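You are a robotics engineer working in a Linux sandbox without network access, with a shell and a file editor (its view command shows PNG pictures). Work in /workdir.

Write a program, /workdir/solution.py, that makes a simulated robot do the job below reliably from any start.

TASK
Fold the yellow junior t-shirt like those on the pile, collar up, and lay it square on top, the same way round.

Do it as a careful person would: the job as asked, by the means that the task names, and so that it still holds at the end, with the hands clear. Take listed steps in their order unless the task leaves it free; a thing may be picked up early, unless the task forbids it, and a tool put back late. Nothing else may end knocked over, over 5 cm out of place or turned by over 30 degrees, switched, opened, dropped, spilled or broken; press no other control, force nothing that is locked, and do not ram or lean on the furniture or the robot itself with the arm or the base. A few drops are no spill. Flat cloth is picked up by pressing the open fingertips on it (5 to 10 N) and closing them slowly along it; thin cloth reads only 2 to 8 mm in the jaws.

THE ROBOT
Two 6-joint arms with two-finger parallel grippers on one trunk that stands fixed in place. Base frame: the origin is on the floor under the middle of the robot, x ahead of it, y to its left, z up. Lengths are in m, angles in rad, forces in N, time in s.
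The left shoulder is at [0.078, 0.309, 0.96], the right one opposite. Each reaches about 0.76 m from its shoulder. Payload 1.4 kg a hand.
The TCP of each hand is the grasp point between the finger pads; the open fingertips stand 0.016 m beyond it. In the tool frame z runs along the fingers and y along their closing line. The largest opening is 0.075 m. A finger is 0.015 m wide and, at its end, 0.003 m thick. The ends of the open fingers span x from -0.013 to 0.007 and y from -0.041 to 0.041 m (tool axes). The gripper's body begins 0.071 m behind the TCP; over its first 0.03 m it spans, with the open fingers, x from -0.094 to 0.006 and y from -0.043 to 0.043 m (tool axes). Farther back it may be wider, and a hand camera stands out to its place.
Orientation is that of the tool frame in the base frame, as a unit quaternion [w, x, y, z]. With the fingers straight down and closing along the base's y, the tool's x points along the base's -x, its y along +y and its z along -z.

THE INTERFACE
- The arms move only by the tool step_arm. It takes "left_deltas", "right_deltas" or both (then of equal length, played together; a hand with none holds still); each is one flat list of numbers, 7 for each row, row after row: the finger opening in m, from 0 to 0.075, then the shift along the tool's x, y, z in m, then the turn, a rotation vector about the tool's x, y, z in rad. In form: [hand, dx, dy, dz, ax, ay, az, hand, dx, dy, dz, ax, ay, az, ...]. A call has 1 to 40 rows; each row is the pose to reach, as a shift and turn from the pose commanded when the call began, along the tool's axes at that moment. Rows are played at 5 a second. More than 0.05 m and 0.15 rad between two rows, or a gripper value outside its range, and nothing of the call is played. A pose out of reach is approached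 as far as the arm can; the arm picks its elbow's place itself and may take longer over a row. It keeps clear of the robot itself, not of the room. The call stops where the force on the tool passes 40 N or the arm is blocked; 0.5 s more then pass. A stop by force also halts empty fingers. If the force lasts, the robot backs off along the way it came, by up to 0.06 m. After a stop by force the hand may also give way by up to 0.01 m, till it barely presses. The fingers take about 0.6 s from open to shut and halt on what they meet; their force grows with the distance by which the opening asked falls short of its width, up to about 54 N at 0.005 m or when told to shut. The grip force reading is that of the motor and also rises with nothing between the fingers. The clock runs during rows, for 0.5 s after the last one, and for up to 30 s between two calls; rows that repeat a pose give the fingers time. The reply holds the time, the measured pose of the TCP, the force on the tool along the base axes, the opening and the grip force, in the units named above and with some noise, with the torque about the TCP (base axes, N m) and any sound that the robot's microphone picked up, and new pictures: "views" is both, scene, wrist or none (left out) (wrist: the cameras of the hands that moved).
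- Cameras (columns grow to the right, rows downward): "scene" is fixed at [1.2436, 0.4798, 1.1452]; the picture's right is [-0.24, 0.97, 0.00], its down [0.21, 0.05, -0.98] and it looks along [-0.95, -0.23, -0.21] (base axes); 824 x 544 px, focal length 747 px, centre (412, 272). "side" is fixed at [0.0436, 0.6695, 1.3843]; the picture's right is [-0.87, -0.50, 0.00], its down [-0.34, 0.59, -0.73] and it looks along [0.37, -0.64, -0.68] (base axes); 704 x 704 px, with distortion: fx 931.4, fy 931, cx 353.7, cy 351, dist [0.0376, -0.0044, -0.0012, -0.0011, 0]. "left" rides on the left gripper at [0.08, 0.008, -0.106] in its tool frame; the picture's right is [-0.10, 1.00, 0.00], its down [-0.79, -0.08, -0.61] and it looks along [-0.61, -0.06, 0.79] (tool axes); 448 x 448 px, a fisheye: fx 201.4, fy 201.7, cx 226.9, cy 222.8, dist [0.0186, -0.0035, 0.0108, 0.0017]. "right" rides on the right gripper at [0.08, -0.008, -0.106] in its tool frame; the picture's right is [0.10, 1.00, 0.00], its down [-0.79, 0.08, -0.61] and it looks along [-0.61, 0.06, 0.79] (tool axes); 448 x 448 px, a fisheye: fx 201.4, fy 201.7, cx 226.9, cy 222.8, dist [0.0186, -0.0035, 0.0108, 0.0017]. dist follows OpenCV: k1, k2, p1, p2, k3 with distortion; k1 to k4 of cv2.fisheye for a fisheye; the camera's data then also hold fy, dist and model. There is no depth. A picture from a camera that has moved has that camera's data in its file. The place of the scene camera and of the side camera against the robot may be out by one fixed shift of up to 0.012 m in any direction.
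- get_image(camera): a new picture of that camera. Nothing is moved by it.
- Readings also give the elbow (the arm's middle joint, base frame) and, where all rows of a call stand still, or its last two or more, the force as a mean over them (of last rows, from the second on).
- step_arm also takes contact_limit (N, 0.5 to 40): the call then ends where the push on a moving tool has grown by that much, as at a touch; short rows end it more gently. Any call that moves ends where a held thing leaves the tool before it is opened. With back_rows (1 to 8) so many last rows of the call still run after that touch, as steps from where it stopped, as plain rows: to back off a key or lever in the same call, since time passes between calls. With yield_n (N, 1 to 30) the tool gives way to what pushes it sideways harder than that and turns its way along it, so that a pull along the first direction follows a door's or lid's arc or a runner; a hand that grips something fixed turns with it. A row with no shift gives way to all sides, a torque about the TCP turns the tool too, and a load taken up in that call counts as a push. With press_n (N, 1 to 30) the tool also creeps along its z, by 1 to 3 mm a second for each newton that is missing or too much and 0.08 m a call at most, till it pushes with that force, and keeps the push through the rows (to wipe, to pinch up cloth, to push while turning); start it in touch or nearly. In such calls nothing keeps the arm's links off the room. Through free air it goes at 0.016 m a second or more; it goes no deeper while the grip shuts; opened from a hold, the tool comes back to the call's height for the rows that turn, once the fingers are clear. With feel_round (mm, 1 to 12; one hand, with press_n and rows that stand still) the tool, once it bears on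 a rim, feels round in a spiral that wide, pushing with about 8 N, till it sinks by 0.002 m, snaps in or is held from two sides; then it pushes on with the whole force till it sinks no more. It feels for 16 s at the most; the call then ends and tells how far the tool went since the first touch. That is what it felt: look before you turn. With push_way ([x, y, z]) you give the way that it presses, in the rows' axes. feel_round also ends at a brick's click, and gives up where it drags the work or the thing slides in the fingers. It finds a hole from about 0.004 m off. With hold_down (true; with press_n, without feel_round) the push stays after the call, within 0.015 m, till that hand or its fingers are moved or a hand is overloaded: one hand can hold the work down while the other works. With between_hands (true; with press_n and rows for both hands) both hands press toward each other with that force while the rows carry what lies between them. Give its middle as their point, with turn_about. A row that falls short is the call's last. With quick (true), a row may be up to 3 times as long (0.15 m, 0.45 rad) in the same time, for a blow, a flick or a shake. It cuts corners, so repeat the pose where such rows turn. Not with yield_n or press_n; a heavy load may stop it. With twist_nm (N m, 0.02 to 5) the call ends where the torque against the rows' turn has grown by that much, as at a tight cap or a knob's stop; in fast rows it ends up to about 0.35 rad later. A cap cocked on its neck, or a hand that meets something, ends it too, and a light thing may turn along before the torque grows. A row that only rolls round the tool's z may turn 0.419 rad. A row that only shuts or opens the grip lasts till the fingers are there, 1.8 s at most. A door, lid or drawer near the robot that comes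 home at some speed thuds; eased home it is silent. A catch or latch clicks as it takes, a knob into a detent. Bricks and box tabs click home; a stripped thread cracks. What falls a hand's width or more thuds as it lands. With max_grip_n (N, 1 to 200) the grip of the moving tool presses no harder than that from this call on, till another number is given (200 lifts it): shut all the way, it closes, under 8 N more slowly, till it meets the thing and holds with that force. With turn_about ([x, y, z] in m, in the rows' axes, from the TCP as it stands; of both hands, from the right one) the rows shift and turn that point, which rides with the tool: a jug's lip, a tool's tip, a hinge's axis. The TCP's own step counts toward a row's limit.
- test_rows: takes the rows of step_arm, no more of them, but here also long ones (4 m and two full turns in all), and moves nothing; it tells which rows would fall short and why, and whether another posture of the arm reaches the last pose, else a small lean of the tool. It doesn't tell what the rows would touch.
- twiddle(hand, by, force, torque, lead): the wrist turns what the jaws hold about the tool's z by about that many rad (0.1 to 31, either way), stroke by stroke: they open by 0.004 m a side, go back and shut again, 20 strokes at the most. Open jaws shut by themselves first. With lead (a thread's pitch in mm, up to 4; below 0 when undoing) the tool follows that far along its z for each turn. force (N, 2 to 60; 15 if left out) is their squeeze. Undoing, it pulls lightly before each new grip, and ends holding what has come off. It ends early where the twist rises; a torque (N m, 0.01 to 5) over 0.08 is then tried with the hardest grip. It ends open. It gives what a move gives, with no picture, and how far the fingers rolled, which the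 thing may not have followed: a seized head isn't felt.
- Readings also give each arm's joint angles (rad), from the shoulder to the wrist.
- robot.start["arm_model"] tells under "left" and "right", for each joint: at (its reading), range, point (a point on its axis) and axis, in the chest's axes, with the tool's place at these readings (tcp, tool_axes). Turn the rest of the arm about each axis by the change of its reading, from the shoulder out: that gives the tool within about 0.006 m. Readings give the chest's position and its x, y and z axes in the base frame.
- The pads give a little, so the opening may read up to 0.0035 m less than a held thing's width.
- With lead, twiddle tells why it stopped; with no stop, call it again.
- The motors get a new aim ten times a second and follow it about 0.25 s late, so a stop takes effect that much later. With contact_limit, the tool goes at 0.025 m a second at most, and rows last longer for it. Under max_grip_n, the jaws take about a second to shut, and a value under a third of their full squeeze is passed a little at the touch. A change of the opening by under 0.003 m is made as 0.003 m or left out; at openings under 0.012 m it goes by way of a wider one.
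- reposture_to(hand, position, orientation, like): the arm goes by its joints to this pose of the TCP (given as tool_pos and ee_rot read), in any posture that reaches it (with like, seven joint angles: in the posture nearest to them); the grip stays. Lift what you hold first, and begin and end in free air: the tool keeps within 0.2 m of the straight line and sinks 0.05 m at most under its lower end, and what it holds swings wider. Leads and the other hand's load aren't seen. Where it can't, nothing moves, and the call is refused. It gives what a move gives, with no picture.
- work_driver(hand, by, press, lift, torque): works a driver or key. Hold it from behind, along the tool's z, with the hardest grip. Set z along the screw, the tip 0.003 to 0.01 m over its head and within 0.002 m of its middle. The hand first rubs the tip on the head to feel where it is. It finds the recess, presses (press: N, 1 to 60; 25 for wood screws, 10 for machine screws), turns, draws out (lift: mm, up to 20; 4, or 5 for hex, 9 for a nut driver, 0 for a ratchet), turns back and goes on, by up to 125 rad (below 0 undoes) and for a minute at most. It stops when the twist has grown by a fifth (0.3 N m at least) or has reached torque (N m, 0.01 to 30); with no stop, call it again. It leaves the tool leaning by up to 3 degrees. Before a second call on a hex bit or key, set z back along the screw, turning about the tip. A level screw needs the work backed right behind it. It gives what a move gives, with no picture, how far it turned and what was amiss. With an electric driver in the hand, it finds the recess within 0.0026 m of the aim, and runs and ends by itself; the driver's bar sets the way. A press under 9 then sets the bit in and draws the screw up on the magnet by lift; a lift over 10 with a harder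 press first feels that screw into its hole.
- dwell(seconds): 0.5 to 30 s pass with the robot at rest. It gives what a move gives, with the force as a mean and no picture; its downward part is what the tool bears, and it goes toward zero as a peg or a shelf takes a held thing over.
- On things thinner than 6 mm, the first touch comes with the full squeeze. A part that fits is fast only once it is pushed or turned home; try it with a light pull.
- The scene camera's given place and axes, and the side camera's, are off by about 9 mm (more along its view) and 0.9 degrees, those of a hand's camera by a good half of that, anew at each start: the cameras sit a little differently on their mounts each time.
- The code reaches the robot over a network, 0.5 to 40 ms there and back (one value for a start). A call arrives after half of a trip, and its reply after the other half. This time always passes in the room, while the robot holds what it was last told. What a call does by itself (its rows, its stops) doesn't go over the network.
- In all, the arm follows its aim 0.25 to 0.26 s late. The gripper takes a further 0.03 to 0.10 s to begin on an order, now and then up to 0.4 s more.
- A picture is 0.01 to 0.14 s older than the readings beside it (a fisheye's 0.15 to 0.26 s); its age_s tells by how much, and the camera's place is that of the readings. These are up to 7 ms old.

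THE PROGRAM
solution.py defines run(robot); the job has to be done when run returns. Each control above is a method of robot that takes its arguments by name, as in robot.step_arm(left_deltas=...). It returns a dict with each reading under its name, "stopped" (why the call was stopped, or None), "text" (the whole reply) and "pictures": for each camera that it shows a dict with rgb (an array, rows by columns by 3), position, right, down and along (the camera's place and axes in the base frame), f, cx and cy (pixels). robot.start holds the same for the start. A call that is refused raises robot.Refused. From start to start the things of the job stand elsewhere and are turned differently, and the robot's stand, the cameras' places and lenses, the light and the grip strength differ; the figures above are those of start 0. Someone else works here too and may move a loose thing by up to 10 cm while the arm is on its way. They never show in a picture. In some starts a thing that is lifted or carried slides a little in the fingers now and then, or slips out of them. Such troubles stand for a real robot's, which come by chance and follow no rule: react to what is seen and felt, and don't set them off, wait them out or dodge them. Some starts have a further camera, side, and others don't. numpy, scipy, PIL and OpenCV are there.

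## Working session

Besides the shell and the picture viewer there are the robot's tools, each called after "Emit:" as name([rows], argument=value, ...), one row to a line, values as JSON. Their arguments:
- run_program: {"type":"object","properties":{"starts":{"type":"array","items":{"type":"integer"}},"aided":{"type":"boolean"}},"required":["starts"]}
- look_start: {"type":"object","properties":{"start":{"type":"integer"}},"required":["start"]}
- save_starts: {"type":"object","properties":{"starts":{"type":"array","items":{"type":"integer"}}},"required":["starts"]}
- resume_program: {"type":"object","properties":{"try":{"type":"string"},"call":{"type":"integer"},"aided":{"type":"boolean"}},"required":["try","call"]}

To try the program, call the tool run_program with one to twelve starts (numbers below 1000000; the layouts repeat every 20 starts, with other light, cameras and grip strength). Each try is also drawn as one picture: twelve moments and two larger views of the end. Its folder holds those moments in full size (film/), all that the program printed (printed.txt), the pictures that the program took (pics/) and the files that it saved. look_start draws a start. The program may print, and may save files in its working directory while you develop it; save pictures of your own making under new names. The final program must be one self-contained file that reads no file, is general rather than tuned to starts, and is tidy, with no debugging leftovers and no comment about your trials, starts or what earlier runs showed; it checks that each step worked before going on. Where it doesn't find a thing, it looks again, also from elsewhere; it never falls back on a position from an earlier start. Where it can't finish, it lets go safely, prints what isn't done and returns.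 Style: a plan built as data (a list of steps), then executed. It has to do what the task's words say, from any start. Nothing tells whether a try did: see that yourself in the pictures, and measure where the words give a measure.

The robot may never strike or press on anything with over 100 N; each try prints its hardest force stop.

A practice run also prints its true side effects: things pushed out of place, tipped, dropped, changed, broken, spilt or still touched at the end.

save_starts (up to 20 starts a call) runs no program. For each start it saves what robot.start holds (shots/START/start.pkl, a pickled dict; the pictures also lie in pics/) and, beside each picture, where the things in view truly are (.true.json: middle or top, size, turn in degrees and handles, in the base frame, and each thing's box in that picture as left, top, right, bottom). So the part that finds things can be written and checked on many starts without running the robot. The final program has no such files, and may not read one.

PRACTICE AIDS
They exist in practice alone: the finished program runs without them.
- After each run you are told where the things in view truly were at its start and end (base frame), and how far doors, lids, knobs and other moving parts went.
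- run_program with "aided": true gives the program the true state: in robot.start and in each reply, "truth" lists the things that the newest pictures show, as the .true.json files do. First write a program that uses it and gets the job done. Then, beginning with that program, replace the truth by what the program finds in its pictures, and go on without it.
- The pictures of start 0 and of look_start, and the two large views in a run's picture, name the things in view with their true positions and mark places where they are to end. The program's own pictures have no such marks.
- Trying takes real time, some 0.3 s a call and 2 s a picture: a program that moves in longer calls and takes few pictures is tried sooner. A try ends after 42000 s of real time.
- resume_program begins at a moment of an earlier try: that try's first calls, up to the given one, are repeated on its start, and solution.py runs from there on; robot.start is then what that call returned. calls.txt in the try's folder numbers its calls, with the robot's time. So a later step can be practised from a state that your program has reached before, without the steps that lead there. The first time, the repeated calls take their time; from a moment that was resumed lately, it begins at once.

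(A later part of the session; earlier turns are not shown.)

```bash
cd /workdir && cat src/a_head.py src/b_arm.py
```

```text
"""Fold the loose t-shirt like those on the pile and lay it square on top."""
import re
from collections import namedtuple

import cv2
import numpy as np
from numpy import radians as rad
from scipy import ndimage
from scipy.optimize import least_squares, minimize
from scipy.spatial import ConvexHull
from scipy.spatial.transform import Rotation

HANDS = ("left", "right")
TABLE = 0.738  # height of the table top
TRAVEL = 0.90  # fingertips at this height clear all that lies on the table
PILE_TOP = 0.802
HALF = np.array([0.1145, 0.0945])  # half the pile's length and width
PRINT_LEVEL = 0.793  # height of the print on the pile
# The middles of the print's flag and green from the middle of a folded shirt: toward the collar, to the left.
FLAG, GREEN = np.array([0.003, -0.007, 0.0]), np.array([-0.056, 0.0015, 0.0])
UP = np.array([0.0, 0.0, 1.0])

Pose = namedtuple("Pose", "tip frame")
Place = namedtuple("Place", "middle heading")  # on the table; a shirt's heading points to its collar


class Setback(Exception):
    """A step did not work; the job may be taken up again from what is seen."""


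def unit(angle):
    return np.stack([np.cos(angle), np.sin(angle), np.zeros_like(angle, float)], -1)


def at(point, z):
    return np.array([point[0], point[1], z])


def bearing(vector):
    return np.arctan2(vector[..., 1], vector[..., 0])


def wrap(angle):
    return (angle + np.pi) % (2 * np.pi) - np.pi


def length(vector):
    return np.linalg.norm(vector, axis=-1)


def combinations(*values):
    """Every combination of the values, as one flat array for each."""
    return [grid.ravel() for grid in np.meshgrid(*values, indexing="ij")]


def turn(axis, angle):
    """Rotation matrices about the base axis 0, 1 or 2."""
    angle = np.asarray(angle, float)
    i, j = (axis + 1) % 3, (axis + 2) % 3
    matrix = np.zeros(angle.shape + (3, 3))
    matrix[..., axis, axis] = 1
    matrix[..., i, i] = matrix[..., j, j] = np.cos(angle)
    matrix[..., j, i] = np.sin(angle)
    matrix[..., i, j] = -np.sin(angle)
    return matrix


def spin(vector):
    """Rotation matrices from rotation vectors."""
    vector = np.asarray(vector, float)
    return Rotation.from_rotvec(vector.reshape(-1, 3)).as_matrix().reshape(vector.shape + (3,))


def rotvec(first, second):
    """The turn from one frame to another, in the axes of the first."""
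    return Rotation.from_matrix(np.swapaxes(first, -1, -2) @ second).as_rotvec()


def downward(yaw, tilt=0.0, toward=None):
    """Fingers down, the camera looking along yaw; then the tips swung by tilt toward a heading."""
    toward = yaw if toward is None else toward
    return turn(2, toward) @ turn(1, -tilt) @ turn(2, yaw - toward) @ np.diag([-1.0, 1.0, -1.0])


def abreast(middle, ahead, width, lean=0.0, tilt=0.0):
    """Both hands side by side, cameras outward, the tips leaning together and tilted ahead."""
    swing = spin(-tilt * unit(ahead + np.pi / 2))
    return {hand: Pose(middle + side * width / 2 * unit(ahead + np.pi / 2),
                       swing @ downward(ahead - side * np.pi / 2, lean))
            for hand, side in zip(HANDS, (1, -1))}
# ---------------------------------------------------------------- the arms

class Arm:
    """Kinematics of one arm. Joints: heading, shoulder, elbow, wrist pitch, wrist yaw, roll."""

    UPPER, FORE, BEND, WRIST, SHOULDER = 0.264, 0.2522, 0.24, 0.0739, 0.02
    TIP = np.array([-0.003, 0.0, 0.016])  # fingertip from the TCP, tool axes
    HAND = np.array([0.0437, 0.0, 0.1665]) + TIP  # fingertip from the wrist
    LOW = np.array([-2.5, -1.5, 0.0, -1.536, -1.536, -2.059])
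    HIGH = np.array([2.5, 2.059, 3.054, 1.536, 1.536, 2.059])
    STIFFNESS = np.array([46.0, 70.0, 65.0, 20.0, 10.0, 4.0])
    # Outermost points of the hand from the fingertip: camera, rail ends, motor.
    CORNERS = np.array([[0.086, 0, -0.138], [-0.037, 0.065, -0.116], [-0.037, -0.065, -0.116],
                        [-0.087, 0, -0.116]])
    # The arm as balls: link, centre in the link's axes, radius.
    BALLS = np.array([
        (0, 0, 0, .12, .04), (0, 0, 0, .2, .046), (0, 0, 0, .273, .062),
        (1, -.035, 0, .06, .062), (1, -.032, 0, .121, .04), (1, 0, 0, .186, .036),
        (2, 0, 0, .013, .048), (2, 0, 0, .083, .036), (2, -.069, 0, .076, .034),
        (3, -.047, 0, -.14, .034), (3, -.05, .03, -.095, .028), (3, -.05, -.03, -.095, .028),
        (3, -.085, 0, -.095, .02), (3, .085, 0, -.13, .018), (3, -.02, 0, -.05, .022),
        (3, 0, 0, -.01, .01)])
    # Errors found by calibration: joint zeros, sag under weight, camera turn, camera shift, base shift.
    USUAL = np.r_[np.zeros(6), rad([0, 0.25, -1.3, 0.6, 0.5, 0]), np.zeros(9)]
    SPREAD = np.r_[[0.04] * 6, rad([0.01, 0.1, 0.4, 0.3, 0.5, 0.3]), [0.007] * 3, [0.004] * 3, [0.01] * 3]

    def __init__(self, hand):
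        self.nominal_base = np.array([0.06, 0.3 if hand == "left" else -0.3, 0.96])
        self.errors = self.USUAL.copy()
        self.parked = self.solve(self.base * [1, 1.4, 1] + [0.3, 0, 0], downward(0))[0]

    @property
    def base(self):
        return self.nominal_base + self.errors[18:]

    def links(self, q):
        """Origin and frame of upper arm, forearm, wrist and hand (the last at the fingertip)."""
        heading = turn(2, q[..., 0])
        upper = heading @ turn(1, q[..., 1])
        fore = upper @ turn(1, q[..., 2] - self.BEND)
        wrist = upper @ turn(1, q[..., 2] + q[..., 3])
        tool = wrist @ turn(0, -q[..., 4]) @ turn(2, q[..., 5])
        shoulder = self.base + self.SHOULDER * heading[..., 0]
        elbow = shoulder + self.UPPER * upper[..., 2]
        hinge = elbow + self.FORE * fore[..., 2]
        tip = hinge + self.WRIST * wrist[..., 2] + tool @ self.HAND
        return [Pose(shoulder, upper), Pose(elbow, fore), Pose(hinge, wrist), Pose(tip, tool)]

    def pose(self, q):
        return self.links(q)[3]

    def solve(self, tip, frame):
        """Joints for a pose, and the arm's length that is left to spare."""
        wrist = tip - frame @ self.HAND - self.base
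        heading = np.arctan2(wrist[..., 1], wrist[..., 0])
        local = turn(2, -heading) @ frame
        pitch = np.arctan2(local[..., 0, 2], local[..., 2, 2]) % (2 * np.pi)
        local = turn(1, -pitch) @ local
        yaw = np.arcsin(np.clip(local[..., 1, 2], -1, 1))
        roll = np.arctan2(-local[..., 0, 1], local[..., 0, 0])
        out = np.hypot(wrist[..., 0], wrist[..., 1]) - self.SHOULDER - self.WRIST * np.sin(pitch)
        up = wrist[..., 2] - self.WRIST * np.cos(pitch)
        span = np.hypot(out, up)
        bend = np.arccos(np.clip((span ** 2 - self.UPPER ** 2 - self.FORE ** 2)
                                 / (2 * self.UPPER * self.FORE), -1, 1))
        shoulder = np.arctan2(out, up) - np.arctan2(self.FORE * np.sin(bend),
                                                    self.UPPER + self.FORE * np.cos(bend))
        elbow = bend + self.BEND
        q = np.stack([heading, shoulder, elbow, pitch - shoulder - elbow, yaw, roll], -1)
        return q, self.UPPER + self.FORE - span

    def freedom(self, q, spare, tip, frame):
        """How far a posture is from joint limits, full stretch and the robot's own beam."""
        read = q - self.errors[:6]
        limits = np.minimum(read - self.LOW, self.HIGH - read).min(-1)
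        points = tip[..., None, :] + np.vstack([self.CORNERS, np.zeros(3)]) @ np.swapaxes(frame, -1, -2)
        beam = np.maximum(points[..., 0] - 0.185, abs(points[..., 1]) - 0.53).min(-1)
        return np.minimum(limits, 8 * np.minimum(spare, beam))

    def postures(self, tip, frame):
        """Joints, frames and freedom for poses, the roll being given up where it runs out."""
        roll = self.solve(tip, frame)[0][..., 5] - self.errors[5]
        frame = frame @ turn(2, np.clip(roll, -1.93, 1.93) - roll)
        q, spare = self.solve(tip, frame)
        return q, frame, self.freedom(q, spare, np.broadcast_to(tip, q.shape[:-1] + (3,)), frame)

    def balls(self, q):
        """The balls' centres where the robot itself takes them to be."""
        links = self.links(q - self.errors[:6])
        return np.stack([links[int(b[0])].tip + links[int(b[0])].frame @ b[1:4] for b in self.BALLS], -2) - self.errors[18:]

    def axes(self, q):
        """A point on each joint's axis, and its direction."""
        upper, fore, wrist, hand = self.links(q)
        centre = wrist.tip + self.WRIST * wrist.frame[..., 2]
        across = upper.frame[..., 1]
        return (np.stack([self.base + 0 * centre, upper.tip, fore.tip, wrist.tip, centre, centre], -2),
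                np.stack([UP + 0 * centre, across, across, across, -wrist.frame[..., 0],
                          hand.frame[..., 2]], -2))

    def torques(self, q, point, force):
        points, directions = self.axes(q)
        return (np.cross(point[..., None, :] - points, force) * directions).sum(-1)

    def weight(self, q):
        """The torque of the arm's weight in each joint, as a share of its usual size."""
        points = self.axes(q)[0]
        hand = points[..., 4, :] + self.pose(q).frame @ [0.005, 0, 0.05]
        masses = [(points[..., 1:3, :].mean(-2), 1.4, 2), (points[..., 2:4, :].mean(-2), 1.0, 3),
                  (points[..., 4, :], 0.8, 4), (hand, 0.7, 6)]
        total = sum(self.torques(q, centre, -9.8 * mass * UP) * (np.arange(6) < borne_by)
                    for centre, mass, borne_by in masses)
        return total / [1, 8, 5, 1, 0.5, 0.5]

    def misreading(self, q):
        """True joint angles less those that the motors read."""
        return self.errors[:6] + self.errors[6:12] * self.weight(q)

    def as_read(self, q):
        return q - self.misreading(q - self.misreading(q))

    def pressing(self, q, force):
        """The aim under which the soft arm stays at q and pushes with that force."""
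        return q + self.torques(q, self.pose(q).tip, force[..., None, :]) / self.STIFFNESS


def gap(left, right):
    """Clearance between two arms given as balls."""
    radii = Arm.BALLS[:, 4]
    distance = np.linalg.norm(left[..., :, None, :] - right[..., None, :, :], axis=-1)
    return (distance - radii[:, None] - radii).min((-1, -2))


class Motion:
    """Moves the arms. Poses are true ones; what the motors are told is corrected for their errors."""

    LEANS = rad(np.array([(out, side) for out in np.arange(-40, 105, 4) for side in np.arange(-32, 33, 8)]))
    GAP = 0.028

    def __init__(self, robot):
        self.robot = robot
        self.reply = robot.start
        self.arms = {hand: Arm(hand) for hand in HANDS}
        self.aim = {hand: self.reading(hand) for hand in HANDS}
        self.jaws = {hand: min(0.075, self.opening(hand)) for hand in HANDS}

    def reading(self, hand):
        w, x, y, z = self.reply[hand + "_ee_rot"]
        frame = Rotation.from_quat([x, y, z, w]).as_matrix()
        arm = self.arms[hand]
        return arm.solve(self.reply[hand + "_tool_pos"] + frame @ Arm.TIP + arm.errors[18:], frame)[0]

    def opening(self, hand):
        return self.reply[hand + "_opening"]

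    def aimed(self, hand):
        return self.aim[hand] + self.arms[hand].misreading(self.aim[hand])

    def reached(self, hand):
        q = self.reading(hand)
        return q + self.arms[hand].misreading(q)

    def pose(self, hand):
        return self.arms[hand].pose(self.aimed(hand))

    def lag(self, hand):
        return self.arms[hand].pose(self.reached(hand)).tip - self.pose(hand).tip

    def height(self, hand):
        return self.arms[hand].pose(self.reached(hand)).tip[2]

    def play(self, rows, jaws=None, views="none", tries=3, **options):
        """Send rows of joint angles; jaws is one opening, or one for each row."""
        count = len(next(iter(rows.values())))
        deltas, ends = {}, {}
        for hand, q in rows.items():
            arm = self.arms[hand]
            aims = arm.as_read(np.asarray(q)[:40])
            openings = np.broadcast_to(self.jaws[hand] if jaws is None else jaws, count)[:40]
            start, poses = arm.pose(self.aim[hand]), arm.pose(aims)
            shift = (poses.tip - start.tip - (poses.frame - start.frame) @ Arm.TIP) @ start.frame
            deltas[hand + "_deltas"] = np.column_stack([openings, shift, rotvec(start.frame, poses.frame)]).ravel().tolist()
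            ends[hand] = aims[-1], float(openings[-1])
        self.reply = self.robot.step_arm(views=views if count <= 40 else "none", **deltas, **options)
        stopped, short = self.reply["stopped"], re.search(r"out of reach.*?row (\d+)", self.reply["text"])
        for hand, (aim, opening) in ends.items():
            self.aim[hand], self.jaws[hand] = aim, opening
            if stopped or short:
                self.aim_anew(hand, settle=not stopped)
        if stopped or (short and not tries):
            raise Setback(f"a move ended early ({stopped or 'out of reach'})")
        if short or count > 40:
            first, lead = (min(int(short[1]), count - 1), 3) if short else (40, 1)
            rest = {hand: [*np.linspace(self.aimed(hand), q[first], lead + 1)[1:], *q[first + 1:]] for hand, q in rows.items()}
            if np.ndim(jaws):
                jaws = [jaws[first]] * lead + list(jaws[first + 1:])
            self.play(rest, jaws, views, tries - bool(short), **options)

    def aim_anew(self, hand, settle):
        """Take up the aim from where the hand is; after a pose out of reach the robot has to be told so."""
        self.aim[hand] = self.reading(hand)
        if settle:
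            try:
                position, orientation, like = (np.asarray(self.reply[f"{hand}_{name}"]).tolist()
                                               for name in ("tool_pos", "ee_rot", "joint angles"))
                self.reply = self.robot.reposture_to(hand=hand, position=position, orientation=orientation, like=like)
            except self.robot.Refused:
                pass

    def follow(self, paths, speed, hold=0, **options):
        """Play closely spaced joint paths at a steady pace."""
        pace = 1e-6
        for hand, q in paths.items():
            tip, frame = self.arms[hand].pose(q)
            shifts = np.linalg.norm(np.diff(tip - frame @ Arm.TIP, axis=0), axis=1)
            turns = np.linalg.norm(rotvec(frame[:-1], frame[1:]), axis=1)
            pace = np.maximum(pace, np.maximum(shifts / (speed / 5), turns / 0.13))
        clock = np.r_[0, np.cumsum(pace)]
        count = int(np.ceil(clock[-1]))
        times = np.arange(1, count + hold + 1) / count * clock[-1]
        self.play({hand: np.column_stack([np.interp(times, clock, joint) for joint in q.T])
                   for hand, q in paths.items()}, **options)

    def options(self, hand, pose, level, before=None):
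        """Postures that lean away from a pose, with the cost of each."""
        arm = self.arms[hand]
        heading = bearing(pose.tip - arm.base)
        leans = self.LEANS @ [unit(heading - np.pi / 2), unit(heading)]
        q, frame, freedom = arm.postures(pose.tip, spin(leans) @ pose.frame)
        lowest = pose.tip[2] + (frame[:, 2] @ Arm.CORNERS.T).min(-1)
        fault = 40 * np.maximum(0, 0.1 - freedom) + 150 * np.maximum(0, TABLE + 0.025 - lowest)
        cost = self.LEANS ** 2 @ [1, 1.5] + level * frame[:, 2, 1] ** 2 + fault
        if before is not None:
            cost = cost + 0.3 * ((q - before) ** 2).sum(-1)
        return q, cost

    def pick(self, options):
        """The cheapest of the hands' postures that keep the arms apart, and their cost."""
        best = []
        for hand in HANDS:
            q, cost = options.get(hand, (self.aimed(hand)[None], np.zeros(1)))
            order = np.argsort(cost)[:60]
            best.append((q[order], cost[order]))
        for count in (1, 12, 60):
            left, right = (self.arms[hand].balls(q[:count]) for hand, (q, _) in zip(HANDS, best))
            tight = np.maximum(0, self.GAP - gap(left[:, None], right[None]))
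            if not tight.all():
                break
        total = best[0][1][:count, None] + best[1][1][None, :count] + 150 * tight
        picks = np.unravel_index(total.argmin(), total.shape)
        return {hand: q[i] for hand, (q, _), i in zip(HANDS, best, picks) if hand in options}, total.min()

    def choose(self, poses, level=0.0, before=None):
        """Joints as near to the poses as reach and room allow, and their cost."""
        return self.pick({hand: self.options(hand, pose, level, before and before[hand])
                          for hand, pose in poses.items()})

    def upright(self, hand, tip, yaw):
        """The most upright posture that has both fingertips on one level, and its cost."""
        arm, tilts = self.arms[hand], rad(np.arange(-44, 61, 4))
        frames = downward(yaw + 0 * tilts, tilts)
        q, spare = arm.solve(tip, frames)
        costs = tilts ** 2 + 0.05 * q[:, 5] ** 2 + 40 * np.maximum(0, 0.2 - arm.freedom(q, spare, arm.pose(q).tip, frames))
        return q[costs.argmin()], costs.min()

    def carry(self, waypoints, speed=0.15, **options):
        """Move the fingertips along straight lines through waypoints, each a pose for each hand."""
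        last = {hand: self.pose(hand) for hand in waypoints[0]}
        chosen = [{hand: self.aimed(hand) for hand in last}]
        for goal in waypoints:
            shifts = {hand: goal[hand].tip - last[hand].tip for hand in last}
            turns = {hand: rotvec(last[hand].frame, goal[hand].frame) for hand in last}
            count = int(max(np.linalg.norm(shifts[hand]) / 0.03 + np.linalg.norm(turns[hand]) / 0.25
                            for hand in last)) + 1
            for share in np.arange(1, count + 1) / count:
                poses = {hand: Pose(tip + share * shifts[hand], frame @ spin(share * turns[hand]))
                         for hand, (tip, frame) in last.items()}
                chosen.append(self.choose(poses, before=chosen[-1])[0])
            last = goal
        self.follow({hand: np.array([q[hand] for q in chosen]) for hand in last}, speed, **options)

    def sweep(self, hand, joints, speed):
        """Move one fingertip along straight lines through these postures."""
        arm = self.arms[hand]
        frames = arm.pose(np.concatenate([np.linspace(a, b, 8) for a, b in zip(joints, joints[1:])])).frame
        ends = arm.pose(joints).tip
        tips = np.concatenate([np.linspace(a, b, 8) for a, b in zip(ends, ends[1:])])
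        self.follow({hand: arm.solve(tips, frames)[0]}, speed)

    def shift(self, shifts, speed=0.15, **options):
        """Move hands by a vector each, without turning them."""
        poses = {hand: self.pose(hand) for hand in shifts}
        self.carry([{hand: Pose(tip + shifts[hand], frame) for hand, (tip, frame) in poses.items()}],
                   speed, **options)

    def glide(self, joints, **options):
        """Go through free air by the joints, on a route that keeps the arms apart and off the work."""
        start = {hand: self.aimed(hand) for hand in HANDS}
        goal = {**start, **joints}
        parked = {hand: arm.parked for hand, arm in self.arms.items()}
        detours = [[], [{**start, "left": goal["left"]}], [{**start, "right": goal["right"]}],
                   [{**start, "left": parked["left"]}, {**goal, "left": parked["left"]}],
                   [{**start, "right": parked["right"]}, {**goal, "right": parked["right"]}], [parked]]
        routes = []
        for detour in detours:
            stops = [start, *detour, goal]
            paths = {hand: np.vstack([np.linspace(a[hand], b[hand], 30) for a, b in zip(stops, stops[1:])])
                     for hand in HANDS}
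            routes.append((self.hazard(paths), len(routes), paths))
            if routes[-1][0] < 0.002:
                break
        paths = min(routes)[2]
        self.follow({hand: q for hand, q in paths.items() if hand in joints or np.ptp(q, axis=0).any()},
                    0.22, **options)

    def hazard(self, paths):
        """By how much a route comes too near the other arm, the robot's beam or the work."""
        def worse(values, enough):
            return max(0, min(enough, values[0], values[-1]) - values.min())

        total = worse(gap(*(self.arms[hand].balls(paths[hand]) for hand in HANDS)), self.GAP)
        for hand, q in paths.items():
            tip, frame = self.arms[hand].pose(q)
            total += worse(tip[:, 2], TRAVEL - 0.03) + worse(self.arms[hand].freedom(q, 1, tip, frame), 0.05)
        return total

    def hover(self, spots, park=False):
        """Go to above these poses; the other hand may be sent out of the way."""
        options = {hand: (arm.parked[None], np.zeros(1)) for hand, arm in self.arms.items() if park}
        for hand, (tip, frame) in spots.items():
            options[hand] = self.options(hand, Pose(at(tip, max(TRAVEL - 0.01, tip[2] + 0.05)), frame), 0)
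        self.glide(self.pick(options)[0])

    def rise(self, hands):
        self.shift({hand: max(0.02, TRAVEL - self.pose(hand).tip[2]) * UP for hand in hands}, 0.12)

    def relax(self, hand):
        """Stop pushing, without moving the fingertips."""
        self.follow({hand: np.array([self.aimed(hand), self.reached(hand)])}, 0.1)

    def touch(self, spots):
        """Lower the fingertips till they meet what lies at these poses; gives how they trailed in the air."""
        self.carry([{hand: Pose(tip + 0.03 * UP, frame) for hand, (tip, frame) in spots.items()}], 0.12, hold=1)
        lags = {hand: self.lag(hand) for hand in spots}
        free = dict(spots)
        for height in np.arange(0.002, -0.035, -0.008):
            self.follow({hand: np.array([self.aimed(hand), self.arms[hand].solve(tip - lags[hand] + height * UP, frame)[0]])
                         for hand, (tip, frame) in free.items()}, 0.06)
            free = {hand: spot for hand, spot in free.items() if (self.lag(hand) - lags[hand])[2] < 0.004}
            if not free:
                return lags
        raise Setback("the fingertips met nothing")

    def pinch(self, spots, jaws, force=8.0):
        """From above, press the open fingertips on the cloth at these poses and close them along it."""
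        spots = {hand: self.arms[hand].pose(q) for hand, q in self.choose(spots, level=8)[0].items()}
        self.jaws.update(dict.fromkeys(spots, jaws))
        lags = self.touch(spots)
        rows = {}
        for hand, (tip, frame) in spots.items():
            arm = self.arms[hand]
            tip = at(tip, min(self.height(hand), tip[2] + 0.008)) - lags[hand] * [1, 1, 0.5]
            aim = arm.pressing(arm.solve(tip, frame)[0], -force * UP)
            rows[hand] = [(self.aimed(hand) + aim) / 2] + [aim - [0, 0.0005 * row, 0, 0, 0, 0] for row in range(7)]
        self.play(rows, [jaws] * 2 + [0] * 6, max_grip_n=40)

    def tension(self):
        """By how much the cloth between the hands holds them back."""
        across = self.pose("left").tip - self.pose("right").tip
        return (self.lag("right") - self.lag("left")) @ across / length(across)

    def let_go(self, hands, jaws=0.03):
        """Open the fingers, draw them back out of the cloth and rise."""
        self.play({hand: [self.aimed(hand)] * 3 for hand in hands}, jaws)
        self.shift({hand: -0.05 * self.pose(hand).frame[:, 2] for hand in hands}, 0.1)
        self.rise(hands)
```

```bash
cd /workdir && cat src/c_view.py src/d_find.py
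```

```text
# ---------------------------------------------------------------- the hand cameras

class Lens:
    """A hand camera: its fisheye and where it rides on the hand."""

    JAWS = 0.015  # pictures are taken at this opening
    # The outline of the own gripper in the picture.
    GRIPPER = np.array([[200, 187], [250, 187], [264, 214], [305, 258], [318, 295], [345, 315], [347, 358],
                        [305, 380], [310, 448], [150, 448], [155, 382], [116, 358], [114, 318], [140, 292],
                        [150, 258], [188, 215]])

    def __init__(self, picture, hand):
        self.centre, self.focal = np.array([picture["cx"], picture["cy"]]), np.array([picture["f"], picture["fy"]])
        self.distortion = [*picture["dist"][::-1], 1]
        axes = Rotation.from_matrix(np.column_stack([picture[k] for k in ("right", "down", "along")])).as_matrix()
        self.mount = Pose((picture["position"] - hand.tip) @ hand.frame, hand.frame.T @ axes)
        self.sight = self.rays(np.indices(picture["rgb"].shape[:2])[::-1].transpose(1, 2, 0))
        self.clear = cv2.fillPoly((self.sight[..., 2] > np.cos(1.09)).astype(np.uint8), [self.GRIPPER], 0)

    def bend(self, angle):
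        return angle * np.polyval(self.distortion, angle ** 2)

    def rays(self, pixels):
        """Unit rays in the camera's axes."""
        flat = (pixels - self.centre) / self.focal
        seen = length(flat)[..., None] + 1e-12
        angles = np.linspace(0, 1.4, 400)
        angle = np.interp(seen, self.bend(angles), angles)
        return np.concatenate([np.sin(angle) * flat / seen, np.cos(angle)], -1)

    def pixels(self, rays):
        radius = length(rays[..., :2])[..., None] + 1e-12
        angle = np.minimum(np.arctan2(radius, rays[..., 2:]), 1.6)
        return self.bend(angle) * rays[..., :2] / radius * self.focal + self.centre

    def vantages(self, arm, points, over):
        """Postures for a look at the points from above a spot, with the cost of each."""
        shifts = np.arange(-0.15, 0.16, 0.05)
        yaw, tilt, x, y, z = combinations(rad(np.arange(-90, 91, 30)), rad(np.arange(-15, 61, 15)),
                                          shifts, shifts, [1.04, 1.09, 1.14])
        heading = bearing(over - arm.base)
        places = at(over, 0) + np.column_stack([x, y, z])
        frames = downward(heading + yaw, tilt, heading)
        tips = places - frames @ self.mount.tip
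        q, _, freedom = arm.postures(tips, frames)
        pixels = self.pixels((points - places[:, None]) @ frames @ self.mount.frame)
        depth = cv2.distanceTransform(np.pad(self.clear, 1), cv2.DIST_L2, 3)[1:-1, 1:-1]
        shown = np.minimum(1, cv2.remap(depth, pixels.astype(np.float32), None, cv2.INTER_LINEAR) / 20).mean(1)
        fault = 40 * np.maximum(0, 0.15 - freedom) + 100 * np.maximum(0, TRAVEL - tips[:, 2])
        return q, 3 * (1 - shown) + 12 * (x ** 2 + y ** 2) + z - 1 + 0.02 * yaw ** 2 + fault


class View:
    """A picture from a hand camera, with the camera's true place."""

    def __init__(self, hand, lens, rgb, readings, arms):
        self.hand, self.lens, self.rgb, self.q = hand, lens, rgb, readings[hand]
        self.weight = arms[hand].weight(self.q)
        tip, frame = arms[hand].pose(self.q)
        self.position, self.axes = tip + frame @ lens.mount.tip, frame @ lens.mount.frame
        self.clear = self.unobstructed(readings, arms)
        self.yellow, self.red, self.green = self.colours()

    def pixels(self, points):
        return self.lens.pixels((points - self.position) @ self.axes)

    def sample(self, image, points):
        """The image's values where the points (a grid of them) appear."""
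        return cv2.remap(image.astype(np.float32), self.pixels(points).astype(np.float32), None, cv2.INTER_LINEAR)

    def ground(self, pixels, z):
        """The points at height z that the pixels show."""
        rays = self.lens.rays(np.asarray(pixels, float)) @ self.axes.T
        return self.position + rays * (z - self.position[2]) / np.minimum(rays[..., 2:], -1e-3)

    def unobstructed(self, readings, arms):
        """The pixels that show neither the lens's rim nor the robot's arms."""
        clear = self.lens.clear > 0
        other = HANDS[self.hand == "left"]
        for centre, radius in zip(arms[other].balls(readings[other] + arms[other].errors[:6]), Arm.BALLS[:, 4] + 0.025):
            local = (centre - self.position) @ self.axes
            distance = np.linalg.norm(local)
            clear &= self.lens.sight @ local < np.sqrt(max(distance ** 2 - radius ** 2, 0))
        return clear

    def colours(self):
        """Masks of the shirts and of the red and the green of their print, with the colour cast taken out."""
        rgb = cv2.GaussianBlur(self.rgb, (0, 0), 0.7).astype(np.float32) + 4
        below = self.clear & (self.lens.sight @ self.axes[2] < -0.4)
        pale = below & (rgb.min(-1) > 0.7 * rgb.max(-1))
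        grey = np.median(rgb[pale], axis=0) if pale.sum() > 500 else np.full(3, 128.0)
        red, green, blue = np.moveaxis(rgb / grey, -1, 0)
        strongest = np.maximum(red, green)
        limit = np.where(rgb.max(-1) > 250, 0.85, 0.62)
        yellow = self.clear & (strongest > 0.16) & ((blue < limit * strongest) | (red < 0.88 * green))
        holes, _ = ndimage.label(ndimage.binary_fill_holes(yellow) & ~yellow)
        yellow |= (np.bincount(holes.ravel()) < 200)[holes]
        inner = ndimage.binary_erosion(yellow)
        tone = np.log(red / green)
        tone -= np.median(tone[inner & below]) if (inner & below).sum() > 500 else 0.18
        return yellow, inner & (tone > 0.27), inner & (tone < -0.19)

    def landmarks(self):
        """Rays and descriptors of landmarks, and whether each belongs to the room rather than a shirt."""
        grey = cv2.createCLAHE(2, (4, 4)).apply(cv2.cvtColor(self.rgb, cv2.COLOR_RGB2GRAY))
        points, looks = cv2.SIFT_create(700, contrastThreshold=0.02).detectAndCompute(grey, self.clear.astype(np.uint8))
        pixels = np.array([point.pt for point in points]).reshape(-1, 2) - 0.25
        looks = np.sqrt(looks / looks.sum(1, keepdims=True)) if points else np.zeros((0, 128))
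        near_cloth = ndimage.binary_dilation(self.yellow, iterations=8)
        return self.lens.rays(pixels), looks, ~near_cloth[tuple(pixels.astype(int).T[::-1])]


def shared_landmarks(first, second, landmarks):
    """Pairs of rays under which two views see the same landmarks."""
    (rays, looks, _), (other_rays, other_looks, _) = landmarks[first], landmarks[second]
    if min(len(rays), len(other_rays)) < 6:
        return np.zeros((0, 2, 3))
    likeness = looks @ other_looks.T
    index, partner = np.arange(len(likeness)), likeness.argmax(1)
    mutual = likeness.argmax(0)[partner] == index
    best = likeness[index, partner]
    likeness[index, partner] = 0
    pairs = np.stack([rays, other_rays[partner]], 1)
    baseline = second.position - first.position
    miss = (np.cross(baseline, pairs[:, 0] @ first.axes.T) * (pairs[:, 1] @ second.axes.T)).sum(1)
    good = mutual & (1 - best < 0.55 * (1 - likeness.max(1))) & (abs(miss) < 0.16 * length(baseline))
    return pairs[good][:50] if good.sum() >= 6 and length(baseline) > 0.04 else pairs[:0]


def fingertip_ray(views):
    """The ray to the point between the fingertips, which stay dark in all pictures of one camera."""
    left, top = 186, 170
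    lit = np.percentile([view.rgb[top:top + 62, left:left + 80].max(-1) for view in views], 80, axis=0)
    lit = cv2.resize(lit, None, fx=4, fy=4, interpolation=cv2.INTER_CUBIC)
    labels, count = ndimage.label(lit < (np.percentile(lit[-50:], 20) + np.percentile(lit[:100], 25)) / 2)
    if count < 2:
        return None
    ends = []
    for label in np.argsort(np.bincount(labels.ravel())[1:])[-2:] + 1:
        rows, columns = np.nonzero(labels == label)
        ends.append([columns[rows < rows.min() + 16].mean(), rows.min()])
    ends = (np.array(ends) + 0.5) / 4 - 0.5 + [left, top]
    return views[0].lens.rays(ends.mean(0)) if 18 < abs(ends[0, 0] - ends[1, 0]) < 34 else None


class Calibration:
    """Finds the arms' errors from landmarks that several pictures share."""

    EDGE = np.array([0.010, 0.0, 0.0])  # the fingertips' edge that the camera sees, from their middle

    def __init__(self, arms):
        self.arms = arms
        self.views = []
        self.landmarks = {}
        self.links = np.zeros((0, 2), int)
        self.rays = np.zeros((0, 2, 3))
        self.fingertips = {}
        self.ties = []

    def forget_shirts(self):
        """Drop the landmarks on the shirts, which may have moved since."""
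        self.landmarks = {view: [part[marks[2]] for part in marks] for view, marks in self.landmarks.items()}

    def add(self, view):
        self.landmarks[view] = view.landmarks()
        for number, earlier in enumerate(self.views):
            pairs = shared_landmarks(earlier, view, self.landmarks)
            self.rays = np.concatenate([self.rays, pairs])
            self.links = np.concatenate([self.links, np.tile([number, len(self.views)], (len(pairs), 1))])
        self.views.append(view)

    def tie(self, views, pixels, z):
        """Note that these pixels all show one point on the level z."""
        if len(views) > 1:
            self.ties.append(([self.views.index(view) for view in views],
                              np.array([view.lens.rays(pixel) for view, pixel in zip(views, pixels)]), z))

    def cameras(self, errors, views):
        """Places and axes of the cameras under these errors, and how far the fingertips are misread."""
        places, axes, offsets = np.zeros((len(views), 3)), np.zeros((len(views), 3, 3)), np.zeros((len(views), 3))
        for hand, own in zip(HANDS, errors.reshape(2, -1)):
            index = [i for i, view in enumerate(views) if view.hand == hand]
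            if index:
                q, weight = np.array([views[i].q for i in index]), np.array([views[i].weight for i in index])
                mount = views[index[0]].lens.mount
                tip, tool = self.arms[hand].pose(q + own[:6] + own[6:12] * weight)
                places[index] = tip + tool @ (mount.tip + own[15:18]) + own[18:] - self.arms[hand].errors[18:]
                axes[index] = tool @ spin(own[12:15]) @ mount.frame
                offsets[index] = tip + own[18:] - self.arms[hand].pose(q).tip
        return places, axes, offsets

    def misses(self, places, axes):
        """By what angle each pair of rays fails to meet."""
        rays = np.einsum("nkij,nkj->nki", axes[self.links], self.rays)
        normals = np.cross((places[self.links[:, 1]] - places[self.links[:, 0]])[:, None], rays)
        return (normals[:, 0] * rays[:, 1]).sum(1) / np.sqrt((normals ** 2).sum((1, 2)) + 1e-9)

    def tie_misses(self, places, axes):
        """By what angles the rays to each tied point pass it."""
        misses = [np.zeros(0)]
        for index, rays, z in self.ties:
            rays = np.einsum("nij,nj->ni", axes[index], rays)
            ranges = (z - places[index, 2:]) / rays[:, 2:]
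            point = np.average(places[index] + ranges * rays, axis=0, weights=ranges[:, 0] ** -4)
            misses.append((np.cross(rays, point - places[index]) / ranges).ravel())
        return np.concatenate(misses)

    def fingertip_misses(self, errors):
        """By how far each camera's ray to its own fingertips passes them."""
        misses = []
        for hand, own in zip(HANDS, errors.reshape(2, -1)):
            mount, ray = self.fingertips[hand]
            if ray is not None:
                misses.extend(np.cross(spin(own[12:15]) @ mount.frame @ ray, self.EDGE - mount.tip - own[15:18]))
        return np.array(misses)

    def fit(self, tolerances=(0.06, 0.03, 0.015, 0.008, 0.006, 0.005, 0.005)):
        usual, spread = np.tile(Arm.USUAL, 2), np.tile(Arm.SPREAD, 2)
        for hand in HANDS:
            if hand not in self.fingertips:
                views = [view for view in self.views if view.hand == hand]
                self.fingertips[hand] = views[0].lens.mount, fingertip_ray(views)

        def residuals(errors):
            places, axes, offsets = self.cameras(errors, self.views)
            return np.r_[self.misses(places, axes) / 0.005, self.tie_misses(places, axes) / 0.002,
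                         offsets.ravel() / 0.004 / np.sqrt(len(offsets)),
                         self.fingertip_misses(errors) / 0.0007, (errors - usual) / spread]

        errors = np.concatenate([self.arms[hand].errors for hand in HANDS])
        matched = len(self.links)
        tied = matched + sum(rays.size for _, rays, _ in self.ties)
        for tolerance in tolerances:
            now = residuals(errors)
            slopes = np.array([residuals(errors + 1e-4 * step) - now for step in np.diag(spread)]) / 1e-4
            trust = np.ones(len(now))
            trust[:matched] = (1 + (now[:matched] * 0.005 / tolerance) ** 2) ** -2
            trust[matched:tied] = 1 / (1 + abs(now[matched:tied]) * 0.002 / tolerance)
            errors = errors - spread * np.linalg.solve((slopes * trust) @ slopes.T, (slopes * trust) @ now)
        for hand, own in zip(HANDS, errors.reshape(2, -1)):
            self.arms[hand].errors = own
        self.place(self.views)

    def place(self, views):
        errors = np.concatenate([self.arms[hand].errors for hand in HANDS])
        for view, position, axes, _ in zip(views, *self.cameras(errors, views)):
            view.position, view.axes = position, axes
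# ---------------------------------------------------------------- finding things

def disc(radius):
    return np.hypot(*np.mgrid[-radius:radius + 1, -radius:radius + 1]) < radius + 0.5


class Plot:
    """A square grid on the table, for pictures from above."""

    def __init__(self, middle, reach, cell):
        self.middle, self.cell = at(middle, 0), cell
        steps = np.arange(-reach, reach + cell / 2, cell)
        self.points = self.middle + np.stack(np.meshgrid(steps, steps, [0.0], indexing="ij"), -1)[:, :, 0]

    def seen(self, views, images, z):
        """Each view's image on the level z; not a number where that view is blocked."""
        points = self.points + z * UP
        return np.array([np.where(view.sample(view.clear, points) > 0.99, view.sample(image, points), np.nan)
                         for view, image in zip(views, images)])

    def cloth(self, views, z):
        """The cells on the level z that look yellow from everywhere."""
        seen = self.seen(views, [view.yellow for view in views], z)
        return (seen > 0.5).any(0) & ~(seen <= 0.5).any(0)


class Outline:
    """The convex outline of points on the table."""

    def __init__(self, points):
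        self.edges = ConvexHull(np.asarray(points)[:, :2]).equations

    def depth(self, points):
        """How far points lie inside; below zero, outside."""
        return -(points[..., :2] @ self.edges[:, :2].T + self.edges[:, 2]).max(-1)


def find_table(views, pile):
    """The table top: the rectangle round the area about the shirts that looks smooth from all sides."""
    plot = Plot(pile, 1.0, 0.005)
    logs = plot.seen(views, [np.log(view.rgb.mean(-1) + 8) for view in views], TABLE)
    slopes = np.sort(np.hypot(*np.gradient(ndimage.gaussian_filter(logs, (0, 1, 1), truncate=2), axis=(1, 2))), 0)
    slope = np.take_along_axis(slopes, np.isfinite(slopes).sum(0)[None] // 2 % len(views), 0)[0]
    near, ahead = length(plot.points - plot.middle) < 0.45, plot.points[..., 0] > 0.17
    labels, _ = ndimage.label(ndimage.binary_opening(ahead & (slope < 3 * np.nanpercentile(slope[near], 20)), disc(6)))
    top = labels == np.bincount(labels[near & (labels > 0)]).argmax()
    top |= plot.cloth(views, TABLE) & near & ahead & (length(plot.points - plot.middle) < 0.16)
    return Outline(cv2.boxPoints(cv2.minAreaRect(plot.points[top][:, :2].astype(np.float32))))


def rectangle(place, back, front, half_width):
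    """Points round a rectangle about a place, or about many."""
    along, across = combinations([back, (back + front) / 2, front], [-half_width, 0, half_width])
    offsets = np.column_stack([along, across, np.zeros(9)])
    return np.asarray(place.middle)[..., None, :] + offsets @ turn(2, -np.asarray(place.heading))


def pile_points(place):
    return rectangle(place, -HALF[0], *HALF)


Print = namedtuple("Print", "view flag green")  # a view, and the pixels of the flag and of the green under it


def blobs(view, mask, z, least, most):
    """The pixels that show the middles of the mask's patches whose area on the level z fits."""
    labels, count = ndimage.label(mask)
    rim = ndimage.binary_dilation(~view.clear, iterations=3)
    for label, box in enumerate(ndimage.find_objects(labels), 1):
        rows, columns = np.array(np.nonzero(labels[box] == label)) + [[box[0].start], [box[1].start]]
        if len(rows) >= 6 and not rim[rows, columns].any():
            pixels = np.column_stack([columns, rows])
            points = view.ground(pixels, z)
            areas = abs(np.cross(view.ground(pixels + [1, 0], z) - points, view.ground(pixels + [0, 1], z) - points)[:, 2])
            if least < areas.sum() < most:
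                yield view.pixels(areas @ points / areas.sum())


def prints(views, z):
    """Every sight of the shirts' print, taken to lie on the level z."""
    found = []
    for view in views:
        green = ndimage.binary_fill_holes(ndimage.binary_closing(view.green))
        greens = list(blobs(view, green, z, 0.0011, 0.0035))
        for flag in blobs(view, view.red, z, 0.0002, 0.0016):
            found += [Print(view, flag, spot) for spot in greens
                      if 0.05 < np.linalg.norm(view.ground(flag, z) - view.ground(spot, z)) < 0.07]
    return found


def place_of(sights, z):
    """Where a folded shirt lies, from sights of its print; near sights count most."""
    flags, greens = (np.array([sight.view.ground(sight[part], z) for sight in sights]) for part in (1, 2))
    weights = np.linalg.norm(flags - [sight.view.position for sight in sights], axis=1) ** -4.0
    flag, green = (np.average(points, axis=0, weights=weights) for points in (flags, greens))
    heading = bearing(flag - green) - bearing(FLAG - GREEN)
    return Place(at(flag - turn(2, heading) @ FLAG, 0), wrap(heading))


def agreeing(sights, z):
    """The largest group of sights that show the print at one place."""
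    flags = np.array([sight.view.ground(sight.flag, z) for sight in sights]).reshape(-1, 3)
    close = np.linalg.norm(flags[:, None] - flags, axis=-1) < 0.045
    return [sight for sight, member in zip(sights, max(close, key=sum, default=[])) if member]


def rim(plot, cloth, step=0.002):
    """Evenly spaced points round the largest patch, anticlockwise, as complex numbers."""
    cells = max(cv2.findContours(cloth.astype(np.uint8), cv2.RETR_EXTERNAL, cv2.CHAIN_APPROX_NONE)[0], key=len)[:, 0]
    points = ndimage.gaussian_filter1d(plot.points[cells[:, 1], cells[:, 0]] @ [1, 1j, 0], 1, mode="wrap")
    points = np.r_[points, points[0]]
    way = np.r_[0, np.cumsum(abs(np.diff(points)))]
    return np.interp(np.arange(0, way[-1], step), way, points)


def flat(number):
    """The point or direction on the table that a complex number stands for."""
    return np.stack([number.real, number.imag, 0 * number.real], -1)


def right_angles(points, step=0.002):
    """Where a rim makes a clean right angle: the corner, the ways of its long and short leg, and the misfit."""
    found = []
    for points, left in ((points, 1j), (points[::-1], -1j)):
        offsets = np.arange(-32, 20)
        ideal = np.where(offsets < 0, 1, left) * offsets * step
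        parts = points[(np.arange(len(points))[:, None] + offsets) % len(points)]
        ways = np.exp(1j * np.angle(parts @ (ideal - ideal.mean()).conj()))
        corners = parts.mean(1) - ways * ideal.mean()
        misfits = np.sqrt((abs(parts - corners[:, None] - ways[:, None] * ideal) ** 2).mean(1))
        best = (misfits == ndimage.minimum_filter1d(misfits, 21, mode="wrap")) & (misfits < 0.003)
        found += zip(corners[best], -ways[best], left * ways[best], misfits[best])
    return found


class Shape:
    """The loose shirt as seen from above."""

    def __init__(self, views, middle, table, pile):
        self.plot = plot = Plot(middle, 0.4, 0.002)
        room = (table.depth(plot.points) > -0.06) & (Outline(pile_points(pile)).depth(plot.points) < -0.012)
        labels, _ = ndimage.label(ndimage.binary_opening(plot.cloth(views, TABLE + 0.004) & room, disc(2)))
        self.cloth = ndimage.binary_fill_holes(labels == 1 + np.bincount(labels.ravel(), minlength=2)[1:].argmax())
        self.area = self.cloth.sum() * plot.cell ** 2
        if self.area < 0.01:
            raise Setback("the loose shirt is not in sight")
        self.sights = ndimage.binary_dilation(self.cloth, iterations=25) & (
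            plot.seen(views, [view.yellow for view in views], TABLE + 0.004) > 0.5)
        self.rim = rim(plot, self.cloth)
        self.middle = plot.points[self.cloth].mean(0)

    def cuff(self):
        """A corner that lies flat and looks square from most sides, and the ways of its long and short edge."""
        found = [angle for sight in self.sights if (sight & self.cloth).sum() > 700
                 for angle in right_angles(rim(self.plot, sight)) if abs(angle[0] - self.rim).min() < 0.018]
        if not found:
            return None
        corners, longs, shorts, misfits = map(np.array, zip(*found))
        votes = ((abs(corners[:, None] - corners) < 0.02) & (abs(longs[:, None] - longs) < 0.3)
                 & (abs(shorts[:, None] - shorts) < 0.3)) / (1 + (misfits / 0.0012) ** 2)
        return [flat(np.average(part, weights=max(votes, key=sum))) for part in (corners, longs, shorts)]

    def end(self, heading):
        """The left and the right corner of the end that points against this heading."""
        points = flat(self.rim)
        along = points @ unit(heading)
        points = points[along < along.min() + 0.14]
        return [points[(points @ unit(heading + side * 0.75 * np.pi)).argmax()] for side in (1, -1)]

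    def around(self, place):
        """The rim as seen from a place: ahead and to the left, as complex numbers."""
        return (self.rim - place.middle @ [1, 1j, 0]) * np.exp(-1j * place.heading)

    def squared(self, place):
        """The place, turned square to the shirt's straight edge behind it."""
        points = self.around(place)
        edge = points[(points.real < 0) & (abs(points.imag) < 0.11)]
        return Place(place.middle, place.heading - np.arctan(np.polyfit(edge.imag, edge.real, 1)[0]))

    def span(self, place, band):
        """How far the shirt reaches back and ahead along a band through a place."""
        points = self.around(place)
        points = points[abs(points.imag) < band].real
        return (points.min(), points.max()) if len(points) else (0.0, 0.0)

    def farthest(self, point):
        points = flat(self.rim)
        return points[length(points - point).argmax()]
```

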